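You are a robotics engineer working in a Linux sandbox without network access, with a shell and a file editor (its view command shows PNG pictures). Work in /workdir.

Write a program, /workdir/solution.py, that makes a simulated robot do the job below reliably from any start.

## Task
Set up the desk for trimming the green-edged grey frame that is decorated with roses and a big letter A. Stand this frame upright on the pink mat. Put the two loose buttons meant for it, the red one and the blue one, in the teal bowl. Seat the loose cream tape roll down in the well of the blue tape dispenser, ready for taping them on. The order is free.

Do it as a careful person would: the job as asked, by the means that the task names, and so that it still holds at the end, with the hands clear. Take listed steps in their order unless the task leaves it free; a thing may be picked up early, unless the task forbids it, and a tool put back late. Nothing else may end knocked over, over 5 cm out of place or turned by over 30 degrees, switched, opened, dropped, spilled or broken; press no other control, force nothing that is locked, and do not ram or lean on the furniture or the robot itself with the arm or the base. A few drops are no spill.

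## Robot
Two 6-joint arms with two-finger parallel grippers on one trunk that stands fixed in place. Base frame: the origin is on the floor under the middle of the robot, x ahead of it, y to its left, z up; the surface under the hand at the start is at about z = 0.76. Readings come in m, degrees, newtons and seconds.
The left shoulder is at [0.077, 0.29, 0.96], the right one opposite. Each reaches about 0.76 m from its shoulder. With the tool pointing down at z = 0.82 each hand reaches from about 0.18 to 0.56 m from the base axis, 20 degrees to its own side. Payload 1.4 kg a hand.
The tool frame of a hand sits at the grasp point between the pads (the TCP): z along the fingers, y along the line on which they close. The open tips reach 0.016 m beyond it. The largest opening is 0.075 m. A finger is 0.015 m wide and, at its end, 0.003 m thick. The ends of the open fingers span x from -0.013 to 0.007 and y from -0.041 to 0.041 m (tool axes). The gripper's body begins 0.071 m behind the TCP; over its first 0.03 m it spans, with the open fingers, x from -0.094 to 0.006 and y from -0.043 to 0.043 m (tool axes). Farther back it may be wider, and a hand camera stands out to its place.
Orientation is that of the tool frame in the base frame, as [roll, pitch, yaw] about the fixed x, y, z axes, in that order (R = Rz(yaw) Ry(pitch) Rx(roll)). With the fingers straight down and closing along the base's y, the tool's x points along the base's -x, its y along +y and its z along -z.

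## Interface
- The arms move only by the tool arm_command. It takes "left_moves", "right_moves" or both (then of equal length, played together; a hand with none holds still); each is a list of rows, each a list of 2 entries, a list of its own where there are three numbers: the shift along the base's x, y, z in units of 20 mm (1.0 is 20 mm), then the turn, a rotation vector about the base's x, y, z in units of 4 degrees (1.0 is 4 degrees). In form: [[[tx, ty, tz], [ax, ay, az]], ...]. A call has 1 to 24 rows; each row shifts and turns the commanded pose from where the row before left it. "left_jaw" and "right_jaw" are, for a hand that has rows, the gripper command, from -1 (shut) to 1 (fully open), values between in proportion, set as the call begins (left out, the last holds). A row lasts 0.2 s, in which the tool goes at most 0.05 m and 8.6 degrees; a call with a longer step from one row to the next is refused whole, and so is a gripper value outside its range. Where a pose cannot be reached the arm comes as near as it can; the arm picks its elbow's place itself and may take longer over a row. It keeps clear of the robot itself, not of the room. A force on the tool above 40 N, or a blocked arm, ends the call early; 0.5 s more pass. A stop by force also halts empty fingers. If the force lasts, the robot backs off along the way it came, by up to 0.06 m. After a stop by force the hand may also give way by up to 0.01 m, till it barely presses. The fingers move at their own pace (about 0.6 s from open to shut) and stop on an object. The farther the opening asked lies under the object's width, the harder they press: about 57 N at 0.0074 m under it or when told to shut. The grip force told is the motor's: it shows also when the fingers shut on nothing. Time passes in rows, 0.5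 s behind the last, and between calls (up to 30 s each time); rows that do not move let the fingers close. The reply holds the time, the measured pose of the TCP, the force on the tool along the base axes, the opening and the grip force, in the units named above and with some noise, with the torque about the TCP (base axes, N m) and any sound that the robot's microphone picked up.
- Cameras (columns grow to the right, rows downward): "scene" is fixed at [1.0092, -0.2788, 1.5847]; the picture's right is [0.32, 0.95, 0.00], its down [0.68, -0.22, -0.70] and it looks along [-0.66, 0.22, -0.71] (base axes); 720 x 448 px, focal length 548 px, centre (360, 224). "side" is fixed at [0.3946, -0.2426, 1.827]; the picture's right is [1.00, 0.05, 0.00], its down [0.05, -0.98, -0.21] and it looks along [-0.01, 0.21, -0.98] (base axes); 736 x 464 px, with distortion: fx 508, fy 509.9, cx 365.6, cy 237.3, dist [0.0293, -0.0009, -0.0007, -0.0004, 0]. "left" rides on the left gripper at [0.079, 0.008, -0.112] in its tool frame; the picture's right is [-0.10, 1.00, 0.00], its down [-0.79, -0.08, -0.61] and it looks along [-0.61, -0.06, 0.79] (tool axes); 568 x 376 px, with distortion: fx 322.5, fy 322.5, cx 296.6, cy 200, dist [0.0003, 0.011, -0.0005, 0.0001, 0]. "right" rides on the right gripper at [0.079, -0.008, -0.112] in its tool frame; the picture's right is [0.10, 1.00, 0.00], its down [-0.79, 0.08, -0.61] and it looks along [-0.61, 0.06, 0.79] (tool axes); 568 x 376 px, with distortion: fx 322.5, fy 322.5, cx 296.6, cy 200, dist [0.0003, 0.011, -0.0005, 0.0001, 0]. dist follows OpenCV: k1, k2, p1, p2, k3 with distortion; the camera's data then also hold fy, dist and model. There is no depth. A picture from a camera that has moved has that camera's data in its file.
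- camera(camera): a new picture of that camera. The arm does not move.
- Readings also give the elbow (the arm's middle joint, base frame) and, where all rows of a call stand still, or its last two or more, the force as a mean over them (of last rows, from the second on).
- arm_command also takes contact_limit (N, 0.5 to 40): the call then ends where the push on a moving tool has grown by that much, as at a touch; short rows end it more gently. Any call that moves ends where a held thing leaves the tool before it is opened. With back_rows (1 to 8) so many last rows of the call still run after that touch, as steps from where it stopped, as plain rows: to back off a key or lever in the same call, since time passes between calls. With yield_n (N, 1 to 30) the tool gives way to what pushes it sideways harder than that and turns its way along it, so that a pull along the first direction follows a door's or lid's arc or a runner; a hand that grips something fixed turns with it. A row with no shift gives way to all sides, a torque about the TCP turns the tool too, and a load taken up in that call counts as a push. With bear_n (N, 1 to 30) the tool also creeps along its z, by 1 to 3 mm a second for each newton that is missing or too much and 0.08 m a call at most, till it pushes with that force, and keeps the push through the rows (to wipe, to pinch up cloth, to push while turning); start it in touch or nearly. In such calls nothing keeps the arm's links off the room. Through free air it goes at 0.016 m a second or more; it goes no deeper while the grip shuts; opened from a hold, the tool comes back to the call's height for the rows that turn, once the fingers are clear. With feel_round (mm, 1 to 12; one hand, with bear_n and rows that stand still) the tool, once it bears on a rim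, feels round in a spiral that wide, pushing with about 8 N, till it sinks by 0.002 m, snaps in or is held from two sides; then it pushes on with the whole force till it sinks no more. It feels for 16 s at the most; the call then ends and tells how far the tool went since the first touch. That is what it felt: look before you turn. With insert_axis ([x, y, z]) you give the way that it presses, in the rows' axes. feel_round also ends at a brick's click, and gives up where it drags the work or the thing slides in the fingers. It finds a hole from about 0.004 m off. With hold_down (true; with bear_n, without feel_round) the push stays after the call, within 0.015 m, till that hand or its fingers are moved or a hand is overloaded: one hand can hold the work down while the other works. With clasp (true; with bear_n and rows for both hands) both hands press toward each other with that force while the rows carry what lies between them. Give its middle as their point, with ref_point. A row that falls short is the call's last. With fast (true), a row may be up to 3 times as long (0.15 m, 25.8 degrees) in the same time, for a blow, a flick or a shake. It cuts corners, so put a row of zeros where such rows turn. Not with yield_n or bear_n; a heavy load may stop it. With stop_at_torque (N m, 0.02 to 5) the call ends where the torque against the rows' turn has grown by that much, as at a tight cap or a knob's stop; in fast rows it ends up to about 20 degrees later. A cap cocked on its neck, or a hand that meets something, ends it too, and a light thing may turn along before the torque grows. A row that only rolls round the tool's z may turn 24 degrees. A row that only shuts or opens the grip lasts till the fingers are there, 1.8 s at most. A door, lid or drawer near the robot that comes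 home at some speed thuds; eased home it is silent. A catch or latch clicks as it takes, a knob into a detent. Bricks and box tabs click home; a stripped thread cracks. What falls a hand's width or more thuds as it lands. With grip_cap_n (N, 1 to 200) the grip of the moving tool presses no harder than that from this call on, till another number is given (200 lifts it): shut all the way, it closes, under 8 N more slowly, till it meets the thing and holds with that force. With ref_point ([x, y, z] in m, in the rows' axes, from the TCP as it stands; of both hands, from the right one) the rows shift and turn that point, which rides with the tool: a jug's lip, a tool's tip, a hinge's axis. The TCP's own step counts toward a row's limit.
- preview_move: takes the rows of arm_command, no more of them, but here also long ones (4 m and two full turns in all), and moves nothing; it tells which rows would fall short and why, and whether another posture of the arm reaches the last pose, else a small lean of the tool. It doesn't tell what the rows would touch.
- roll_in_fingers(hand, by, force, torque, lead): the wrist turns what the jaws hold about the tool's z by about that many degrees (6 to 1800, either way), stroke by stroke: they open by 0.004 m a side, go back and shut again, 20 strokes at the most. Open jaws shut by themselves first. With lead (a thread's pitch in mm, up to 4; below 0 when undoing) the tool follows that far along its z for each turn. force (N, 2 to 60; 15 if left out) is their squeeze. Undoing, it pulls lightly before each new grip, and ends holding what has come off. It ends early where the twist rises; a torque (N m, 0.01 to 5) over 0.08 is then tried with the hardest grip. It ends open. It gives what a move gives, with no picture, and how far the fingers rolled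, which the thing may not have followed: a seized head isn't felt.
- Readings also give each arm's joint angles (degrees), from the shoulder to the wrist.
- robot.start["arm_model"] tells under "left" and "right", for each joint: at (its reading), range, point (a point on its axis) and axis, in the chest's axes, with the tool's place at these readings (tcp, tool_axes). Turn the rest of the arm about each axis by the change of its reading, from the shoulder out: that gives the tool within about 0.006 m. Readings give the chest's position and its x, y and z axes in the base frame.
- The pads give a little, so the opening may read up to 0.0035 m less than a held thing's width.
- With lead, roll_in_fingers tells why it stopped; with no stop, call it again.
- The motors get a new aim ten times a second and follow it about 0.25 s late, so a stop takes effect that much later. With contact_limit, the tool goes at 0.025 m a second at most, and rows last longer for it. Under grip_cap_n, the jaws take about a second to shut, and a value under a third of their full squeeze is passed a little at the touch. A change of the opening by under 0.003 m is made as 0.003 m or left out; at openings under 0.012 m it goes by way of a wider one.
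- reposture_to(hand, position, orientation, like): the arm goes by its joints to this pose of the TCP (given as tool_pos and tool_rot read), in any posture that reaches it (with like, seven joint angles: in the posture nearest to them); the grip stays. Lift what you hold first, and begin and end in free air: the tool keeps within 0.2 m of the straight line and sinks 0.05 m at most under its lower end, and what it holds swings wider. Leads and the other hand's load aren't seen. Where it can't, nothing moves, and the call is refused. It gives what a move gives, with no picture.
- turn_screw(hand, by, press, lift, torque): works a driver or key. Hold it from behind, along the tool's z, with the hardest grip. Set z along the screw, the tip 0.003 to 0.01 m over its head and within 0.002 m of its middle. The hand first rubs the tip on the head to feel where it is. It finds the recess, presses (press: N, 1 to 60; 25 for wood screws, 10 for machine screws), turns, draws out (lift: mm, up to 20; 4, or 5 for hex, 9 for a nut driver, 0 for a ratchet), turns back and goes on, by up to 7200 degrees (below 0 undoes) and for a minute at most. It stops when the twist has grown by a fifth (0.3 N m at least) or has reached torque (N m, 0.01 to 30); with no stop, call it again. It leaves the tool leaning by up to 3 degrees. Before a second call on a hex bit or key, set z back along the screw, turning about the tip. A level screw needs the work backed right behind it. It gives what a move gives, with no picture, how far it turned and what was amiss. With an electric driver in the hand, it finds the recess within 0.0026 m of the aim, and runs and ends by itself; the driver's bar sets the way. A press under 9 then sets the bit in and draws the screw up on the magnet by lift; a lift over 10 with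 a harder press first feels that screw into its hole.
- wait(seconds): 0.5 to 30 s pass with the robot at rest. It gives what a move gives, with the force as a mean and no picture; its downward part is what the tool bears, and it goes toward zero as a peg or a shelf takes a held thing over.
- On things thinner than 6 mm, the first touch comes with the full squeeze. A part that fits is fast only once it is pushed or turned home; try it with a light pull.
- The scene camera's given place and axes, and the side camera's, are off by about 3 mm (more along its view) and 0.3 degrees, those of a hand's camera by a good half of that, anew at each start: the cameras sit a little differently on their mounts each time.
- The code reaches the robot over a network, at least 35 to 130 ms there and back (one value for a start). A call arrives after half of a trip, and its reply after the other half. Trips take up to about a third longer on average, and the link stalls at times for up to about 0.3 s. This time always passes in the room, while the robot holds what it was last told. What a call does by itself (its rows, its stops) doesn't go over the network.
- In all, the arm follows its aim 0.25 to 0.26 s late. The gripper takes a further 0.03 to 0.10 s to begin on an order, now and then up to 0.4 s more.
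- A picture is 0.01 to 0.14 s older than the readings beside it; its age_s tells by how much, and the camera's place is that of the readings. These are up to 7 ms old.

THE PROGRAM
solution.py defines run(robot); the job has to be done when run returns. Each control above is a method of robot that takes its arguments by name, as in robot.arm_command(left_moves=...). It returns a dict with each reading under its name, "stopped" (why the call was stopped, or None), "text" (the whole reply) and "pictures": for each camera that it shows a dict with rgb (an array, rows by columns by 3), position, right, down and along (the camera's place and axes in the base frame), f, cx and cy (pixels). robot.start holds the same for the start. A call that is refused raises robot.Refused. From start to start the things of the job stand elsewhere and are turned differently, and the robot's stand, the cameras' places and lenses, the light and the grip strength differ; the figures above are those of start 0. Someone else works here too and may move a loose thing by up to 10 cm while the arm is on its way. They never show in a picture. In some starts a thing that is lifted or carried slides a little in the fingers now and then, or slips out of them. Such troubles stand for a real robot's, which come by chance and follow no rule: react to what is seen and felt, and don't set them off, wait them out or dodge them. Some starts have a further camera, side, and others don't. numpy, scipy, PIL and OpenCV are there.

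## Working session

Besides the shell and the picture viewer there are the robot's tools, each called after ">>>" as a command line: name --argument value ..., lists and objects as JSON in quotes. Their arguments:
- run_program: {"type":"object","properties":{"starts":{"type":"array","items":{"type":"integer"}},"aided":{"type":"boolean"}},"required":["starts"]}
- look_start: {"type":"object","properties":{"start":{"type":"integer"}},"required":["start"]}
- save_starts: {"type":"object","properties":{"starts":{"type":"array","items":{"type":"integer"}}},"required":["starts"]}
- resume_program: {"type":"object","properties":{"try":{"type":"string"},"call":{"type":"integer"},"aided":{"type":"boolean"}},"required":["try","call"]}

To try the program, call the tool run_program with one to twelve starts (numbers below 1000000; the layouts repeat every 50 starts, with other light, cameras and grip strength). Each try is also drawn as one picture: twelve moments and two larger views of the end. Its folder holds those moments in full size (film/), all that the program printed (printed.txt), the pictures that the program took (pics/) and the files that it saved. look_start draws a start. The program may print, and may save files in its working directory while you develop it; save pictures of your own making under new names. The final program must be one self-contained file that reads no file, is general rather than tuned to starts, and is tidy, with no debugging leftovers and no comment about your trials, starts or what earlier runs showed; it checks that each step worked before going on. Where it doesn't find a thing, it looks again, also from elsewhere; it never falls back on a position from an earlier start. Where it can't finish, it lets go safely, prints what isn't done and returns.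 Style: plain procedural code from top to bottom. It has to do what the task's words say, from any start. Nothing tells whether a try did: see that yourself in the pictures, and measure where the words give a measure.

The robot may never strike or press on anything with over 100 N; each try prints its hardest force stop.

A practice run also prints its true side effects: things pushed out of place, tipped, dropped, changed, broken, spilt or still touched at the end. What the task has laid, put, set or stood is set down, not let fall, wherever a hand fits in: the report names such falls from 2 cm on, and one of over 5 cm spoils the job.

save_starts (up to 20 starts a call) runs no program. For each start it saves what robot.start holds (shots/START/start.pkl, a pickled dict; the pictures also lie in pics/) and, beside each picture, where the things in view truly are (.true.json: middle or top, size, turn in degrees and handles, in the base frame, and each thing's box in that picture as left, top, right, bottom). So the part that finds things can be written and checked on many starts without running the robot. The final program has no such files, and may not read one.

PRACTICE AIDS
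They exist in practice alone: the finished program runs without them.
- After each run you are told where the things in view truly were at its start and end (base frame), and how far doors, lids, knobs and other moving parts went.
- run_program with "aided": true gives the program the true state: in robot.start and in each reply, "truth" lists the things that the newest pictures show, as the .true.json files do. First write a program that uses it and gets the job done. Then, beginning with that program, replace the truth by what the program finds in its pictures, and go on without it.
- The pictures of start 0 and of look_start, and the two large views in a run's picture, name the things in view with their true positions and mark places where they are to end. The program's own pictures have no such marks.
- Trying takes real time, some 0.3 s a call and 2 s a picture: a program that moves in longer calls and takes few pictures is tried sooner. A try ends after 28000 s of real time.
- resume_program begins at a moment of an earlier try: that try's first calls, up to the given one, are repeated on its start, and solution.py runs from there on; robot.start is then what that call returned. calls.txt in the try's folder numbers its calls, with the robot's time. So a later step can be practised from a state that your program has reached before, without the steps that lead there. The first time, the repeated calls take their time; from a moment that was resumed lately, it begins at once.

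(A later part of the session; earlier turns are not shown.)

```bash
cd /workdir; sed -n 1325,1506p solution.py; sed -n 1572,1657p solution.py
python3 - <<'E'
from PIL import Image, ImageDraw
import os
def sheet(folder,names,out,cols=4,w=420):
    ims=[]
    for n in names:
        im=Image.open(f'{folder}/{n}.png').convert('RGB'); im=im.resize((w,int(im.height*w/im.width)))
        d=ImageDraw.Draw(im); d.rectangle((0,0,70,12),fill='black'); d.text((2,0),n,fill='white'); ims.append(im)
    h=max(i.height for i in ims); rows=(len(ims)+cols-1)//cols
    S=Image.new('RGB',(cols*w,rows*h))
    for k,i in enumerate(ims): S.paste(i,((k%cols)*w,(k//cols)*h))
    S.save(out)
sheet('runs/033_start46/pics',['235_scene','238_right','242_right','271_scene','289_right','293_right','299_scene','324_right'],'tmp/s46.png')
sheet('runs/033_start45/pics',['224_scene','244_scene','264_scene','284_scene','294_scene','299_scene','311_scene','314_scene','223_left','263_left','298_left','310_left'],'tmp/s45.png')
E
```

```text
# ---------------------------------------------------------------- taking and placing

def holding(hand):
    return hand in state["held"] and WIDTH[state["held"][hand][0]][0] < gap(hand) < WIDTH[state["held"][hand][0]][1]


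def held_body(hand):
    name, grip = state["held"][hand]
    return carry(tool(hand) @ grip, MODELS[name]["body"])


def close_view(hand):
    """A picture from the hand once the arm has come to rest, which takes longer when it is stretched."""
    send(hand, np.tile(arms[hand]["aim"], (5 if joints(hand)[2] < 50 else 1, 1)))
    return look(hand)


def approach(plan):
    """Bring the open fingers round the thing. False if the plan no longer holds."""
    name, hand, before = plan["name"], plan["hand"], dict(things)

    def target():
        return things[name] @ plan["skew"] @ plan["hold"]

    def as_planned(fixed):
        if not refit(name, [close_view(hand)] + (fixed if name == "frame" else [])):
            lose(name)
        return name in things and not moved_since(before)

    set_fingers(hand, OPENING[name])
    if not travel(hand, joints_for(hand, target() @ back(name))):
        return False
    fixed = fixed_views()
    watch(fixed, name)
    if not as_planned(fixed):
        return False
    hover = shift(0.009 * (name != "frame") * Z)
    for allowed in (0.0055, 0.007, 0.0085):
        if not (slide(hand, hover @ target() @ shift(-0.028 * Z), exact=False) and slide(hand, hover @ target(), 0.04)):
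            return False
        if not as_planned(fixed_views() if name == "frame" else []):
            return False
        if name == "frame":
            return trim(hand, target(), 0.003)
        trim(hand, hover @ target(), 0.002 if name == "roll" else 0.0015)
        height = sink(hand, target(), 0.0 if name == "roll" else 0.007)
        miss = (inverse(target()) @ tool(hand))[:3, 3]
        if abs(miss[0]) < 0.004 and (abs(height) < 0.004 if name == "roll" else height < allowed):
            return True
    return False


def regauge(hand, pictures, least=0.0):
    """Measure how the frame or the roll sits in the fingers. True if it has slid there by more than least."""
    name, grip = state["held"][hand]
    if "button" in name:
        return False
    T = pictures[0]["pose"] @ inverse(arms[hand]["mount"])
    sway = [0.04, 0.04, 0.04] if name == "frame" else [0.015, 0, 0.015]
    firm = refine(MODELS[name], pictures, T @ grip, np.r_[0.0007, 0.0015, 0.0007, sway], T)
    slid = refine(MODELS[name], pictures, T @ grip, np.r_[0.006, 0.0015, 0.006, sway * np.array([1, 3, 1])], T)
    fit, score = slid if slid[1] > firm[1] + 0.08 else firm
    if score < 0.7 or apart(name, fit, T @ grip) < least:
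        return False
    state["held"][hand] = name, inverse(T) @ fit
    return True


def take(plan):
    name, hand = plan["name"], plan["hand"]
    if not approach(plan):
        return False
    set_fingers(hand, 0.0, 2, grip_cap_n=200)
    grip = inverse(tool(hand)) @ things[name] @ plan["skew"]
    state["held"][hand] = name, shift(-(grip @ plan["hold"])[1, 3] * Y) @ grip
    return holding(hand) and slide(hand, lift(name) @ tool(hand), 0.06) and holding(hand)


def tool_for(hand, place):
    return place @ inverse(state["held"][hand][1])


def new_place(plan, places, costs):
    """Give the plan the best of the places for the thing as it is held now. False if none will do."""
    if not len(places):
        return False
    plan["hold"] = inverse(state["held"][plan["hand"]][1])
    (plan["place"],), (score,) = best_places(plan["hand"], plan["name"], plan["hold"][None], places, costs)
    return score > -50


def bring(plan):
    """Carry the held thing over its place, and give views from there.

    If it slides in the fingers or things are moved meanwhile, choose its place anew.
    """
    name, hand = plan["name"], plan["hand"]
    home = HOME[name] if plan["final"] else None
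    for _ in range(5):
        before = {other: things[other] for other in things if other != name}
        over = lift(name) @ plan["place"]
        as_held, as_planned = joints_for(hand, np.array([tool_for(hand, over), over @ plan["hold"]]))
        arrived = travel(hand, as_held if margin(as_held) > -1 else as_planned, 0.13)
        if not holding(hand) or state["reply"]["stopped"]:
            return None
        if arrived:
            pictures = [close_view(hand)] + fixed_views()
            unhidden = [without(picture, held_body(hand)) for picture in pictures]
            watch(unhidden[1:], name, home)
            if home and not refit(home, unhidden[:1] if home == "dispenser" else unhidden):
                if not refit(home, unhidden[1:], close=False) or not moved_since(before):
                    lose(home)
                    return None
            if not moved_since(before):
                if home:
                    plan["place"] = things[home] @ inverse(before[home]) @ plan["place"]
                return pictures
        if held_body(hand)[:, 2].min() < DESK + 0.015:
            slide(hand, shift((DESK + 0.035 - held_body(hand)[:, 2].min()) * Z) @ tool(hand))
        if not new_place(plan, *(goals(name) if plan["final"] else free_places(name))):
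            return None
    return None


def back_off(hand, name):
    for away in (tool(hand) @ back(name), tool(hand) @ shift(-0.035 * Z), shift(0.04 * Z) @ tool(hand)):
        if margin(line(hand, tool(hand), away)).min() > -3:
            return slide(hand, away, exact=False)
    return False


def let_go(hand, opening):
    """Open the fingers and draw them back along their length. Where they are hemmed in, open them a little higher."""
    name, grip = state["held"].pop(hand)
    for _ in range(4):
        things[name] = tool(hand) @ grip
        set_fingers(hand, opening, 2)
        if gap(hand) > opening - 0.005:
            break
        set_fingers(hand, 0.0, 2)
        slide(hand, shift(0.006 * Z) @ tool(hand))
    back_off(hand, name)


def set_down(plan):
    """Stand the held thing on the desk or the mat."""
    name, hand = plan["name"], plan["hand"]
    pictures = bring(plan)
    if not pictures:
        return False
    regauge(hand, pictures)
    place = plan["place"]
    trim(hand, tool_for(hand, shift(0.014 * Z) @ place), 0.003)
    height = sink(hand, tool_for(hand, place), 0.004)
    if not holding(hand) or height > 0.016:
        return False
    let_go(hand, OPENING[name])
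    T = things[name]
    things[name] = shift((place[2, 3] - DESK) * Z) @ standing(T[0, 3], T[1, 3], np.degrees(np.arctan2(T[1, 0], T[0, 0])))
    if not refit(name, [close_view(hand)] + fixed_views()):
        lose(name)
    return name in things


def drop_in_bowl(plan):
    name, hand = plan["name"], plan["hand"]
    if not bring(plan):
        return False
    trim(hand, tool_for(hand, shift(0.035 * Z) @ plan["place"]), 0.003)
    height = sink(hand, tool_for(hand, plan["place"]))
    if not holding(hand) or height > 0.012:
        return False
    let_go(hand, gap(hand) + 0.011)
    things[name], score = fit_at_home(name, [close_view(hand)] + fixed_views())
    if score < LIKELY:
        lose(name)
    return name in things


def axle(hand):
def free_hand(plan):
    """After a setback: set down what the hand still holds, if only by an edge, open it and draw it back."""
    name, hand = plan["name"], plan["hand"]
    plan = dict(plan, final=False)
    for _ in range(2):
        if holding(hand):
            things[name] = tool(hand) @ state["held"][hand][1]
            if new_place(plan, *free_places(name)):
                set_down(plan)
    if hand in state["held"] and gap(hand) > 0.002:
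        regauge(hand, [close_view(hand)])
        sink(hand, shift((DESK - held_body(hand)[:, 2].min()) * Z) @ tool(hand))
    if hand in state["held"]:
        let_go(hand, OPENING[name])
        lose(name)
    elif tool(hand)[2, 3] < DESK + 0.2:
        back_off(hand, name)


# ---------------------------------------------------------------- the job

JOBS = {"roll": "the tape roll is not seated in the dispenser", "frame": "the frame does not stand on the mat",
        "red button": "the red button is not in the bowl", "blue button": "the blue button is not in the bowl"}


def next_plan(names):
    """An easy move of one of the things to its goal, else the best move there is, perhaps to a stopover."""
    plans = []
    for name in names:
        plan = plan_move(name, *goals(name))
        if plan and plan["score"] > 5:
            return dict(plan, final=True)
        plans += [dict(plan, final=True)] if plan else []
    for name in names:
        made = state["stopovers"].count(name)
        plan = plan_move(name, *stopovers(name)) if made < 4 else None
        plans += [dict(plan, final=False, score=plan["score"] / 2 - 1 - made)] if plan else []
    return best_plan(plans)


def carry_out(plan):
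    if not park(OTHER[plan["hand"]]) or not take(plan):
        return False
    if not plan["final"]:
        state["stopovers"].append(plan["name"])
    if plan["name"] == "frame" or not plan["final"]:
        return set_down(plan)
    return seat_roll(plan) if plan["name"] == "roll" else drop_in_bowl(plan)


def begin(robot):
    things.clear()
    state.clear()
    state.update(robot=robot, reply=robot.start, fixed={}, held={}, setbacks=[], stopovers=[], mapped=False,
                 clutter=NOTHING, unsure=NOTHING, aside=np.ones(PLAN.shape[:2]))
    state["map"], state["weight"] = np.zeros((2,) + GRID.shape[:2], np.float32)
    for hand in SIDE:
        read = pose(Rotation.from_euler("xyz", robot.start[hand + "_tool_rot"], degrees=True).as_matrix(),
                    robot.start[hand + "_tool_pos"])
        arms[hand] = {"aim": joints(hand), "drag": np.zeros(6), "seen_at": joints(hand), "error": np.zeros(18),
                      "doubt": np.diag(ERROR_SPREAD**2), "gain": 0.8,
                      "mount": inverse(read) @ unpack(robot.start["pictures"][hand])["pose"]}


def run(robot):
    begin(robot)
    surveys = 0
    for _ in range(30):
        open_jobs = [name for name in JOBS if not done(name)]
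        plan = None
        if len(things) == len(MODELS) or surveys > 1:
            plan = next_plan([name for name in open_jobs if name in things and HOME[name] in [None, *things] and "mat" in state])
        if plan:
            surveys = 0
            if not carry_out(plan):
                state["setbacks"].append(plan["name"])
                free_hand(plan)
        elif surveys < (3 if open_jobs else 1):
            survey(wander=float(surveys > 0))
            surveys += 1
        else:
            break
    for hand in SIDE:
        park(hand)
    left = [JOBS[name] for name in JOBS if not done(name)]
    print("Not done: " + "; ".join(left) + "." if left else "Done.")
```

View /workdir/tmp/s46.png

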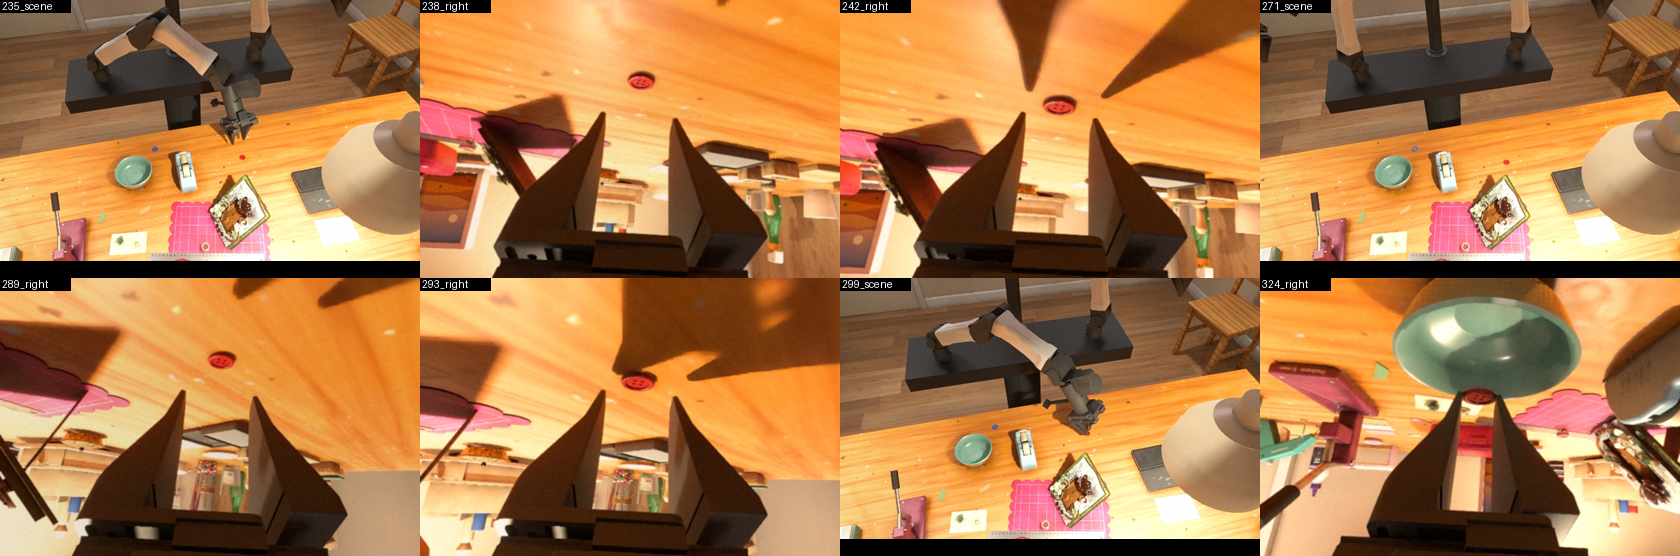

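View /workdir/tmp/s45.png

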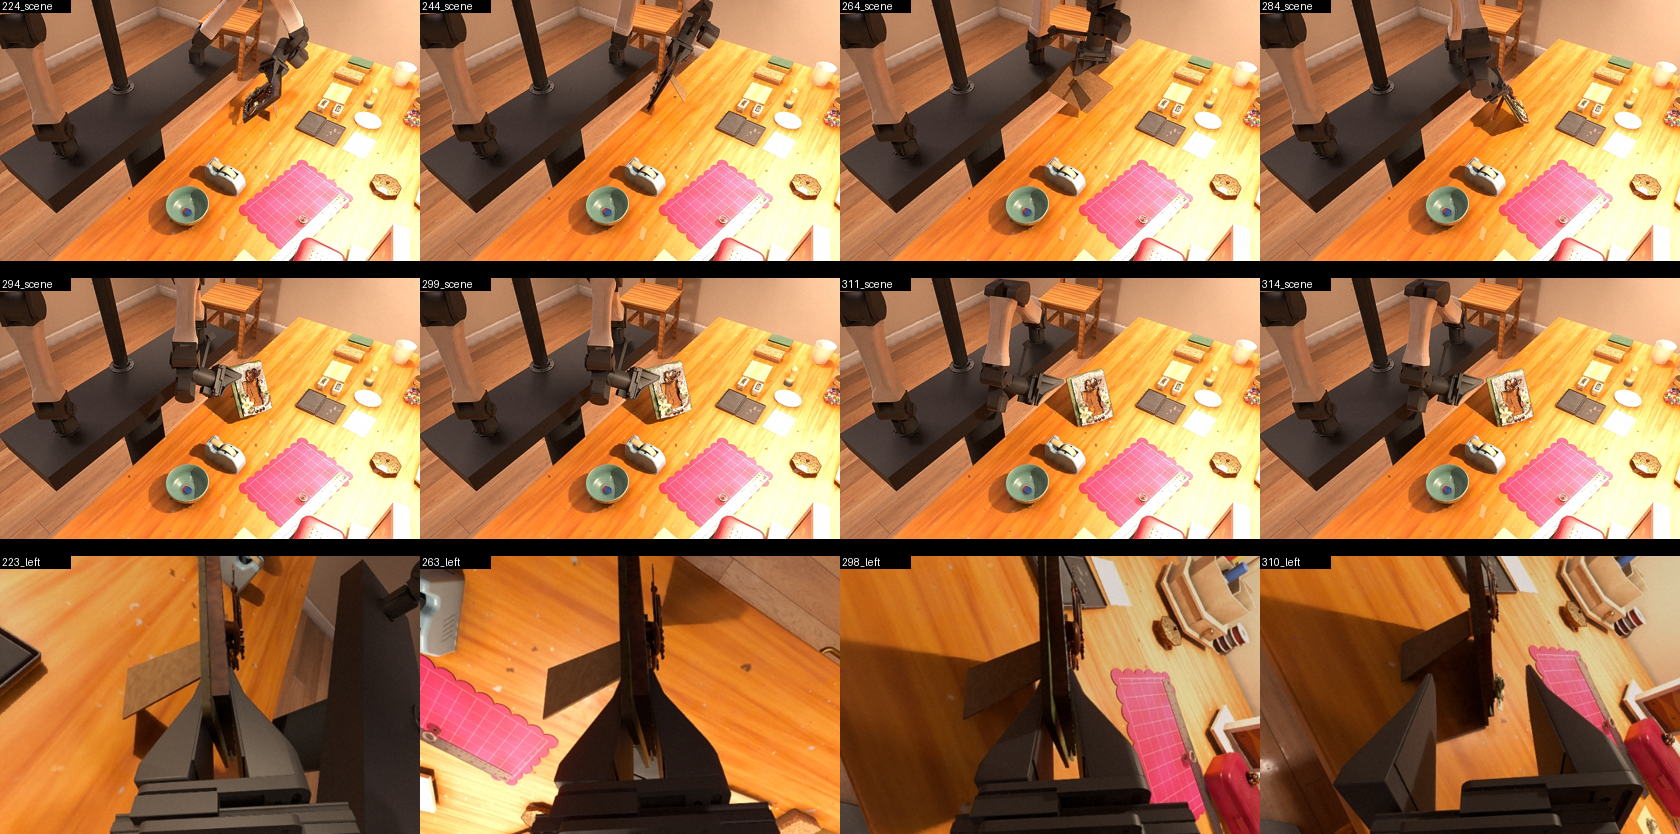

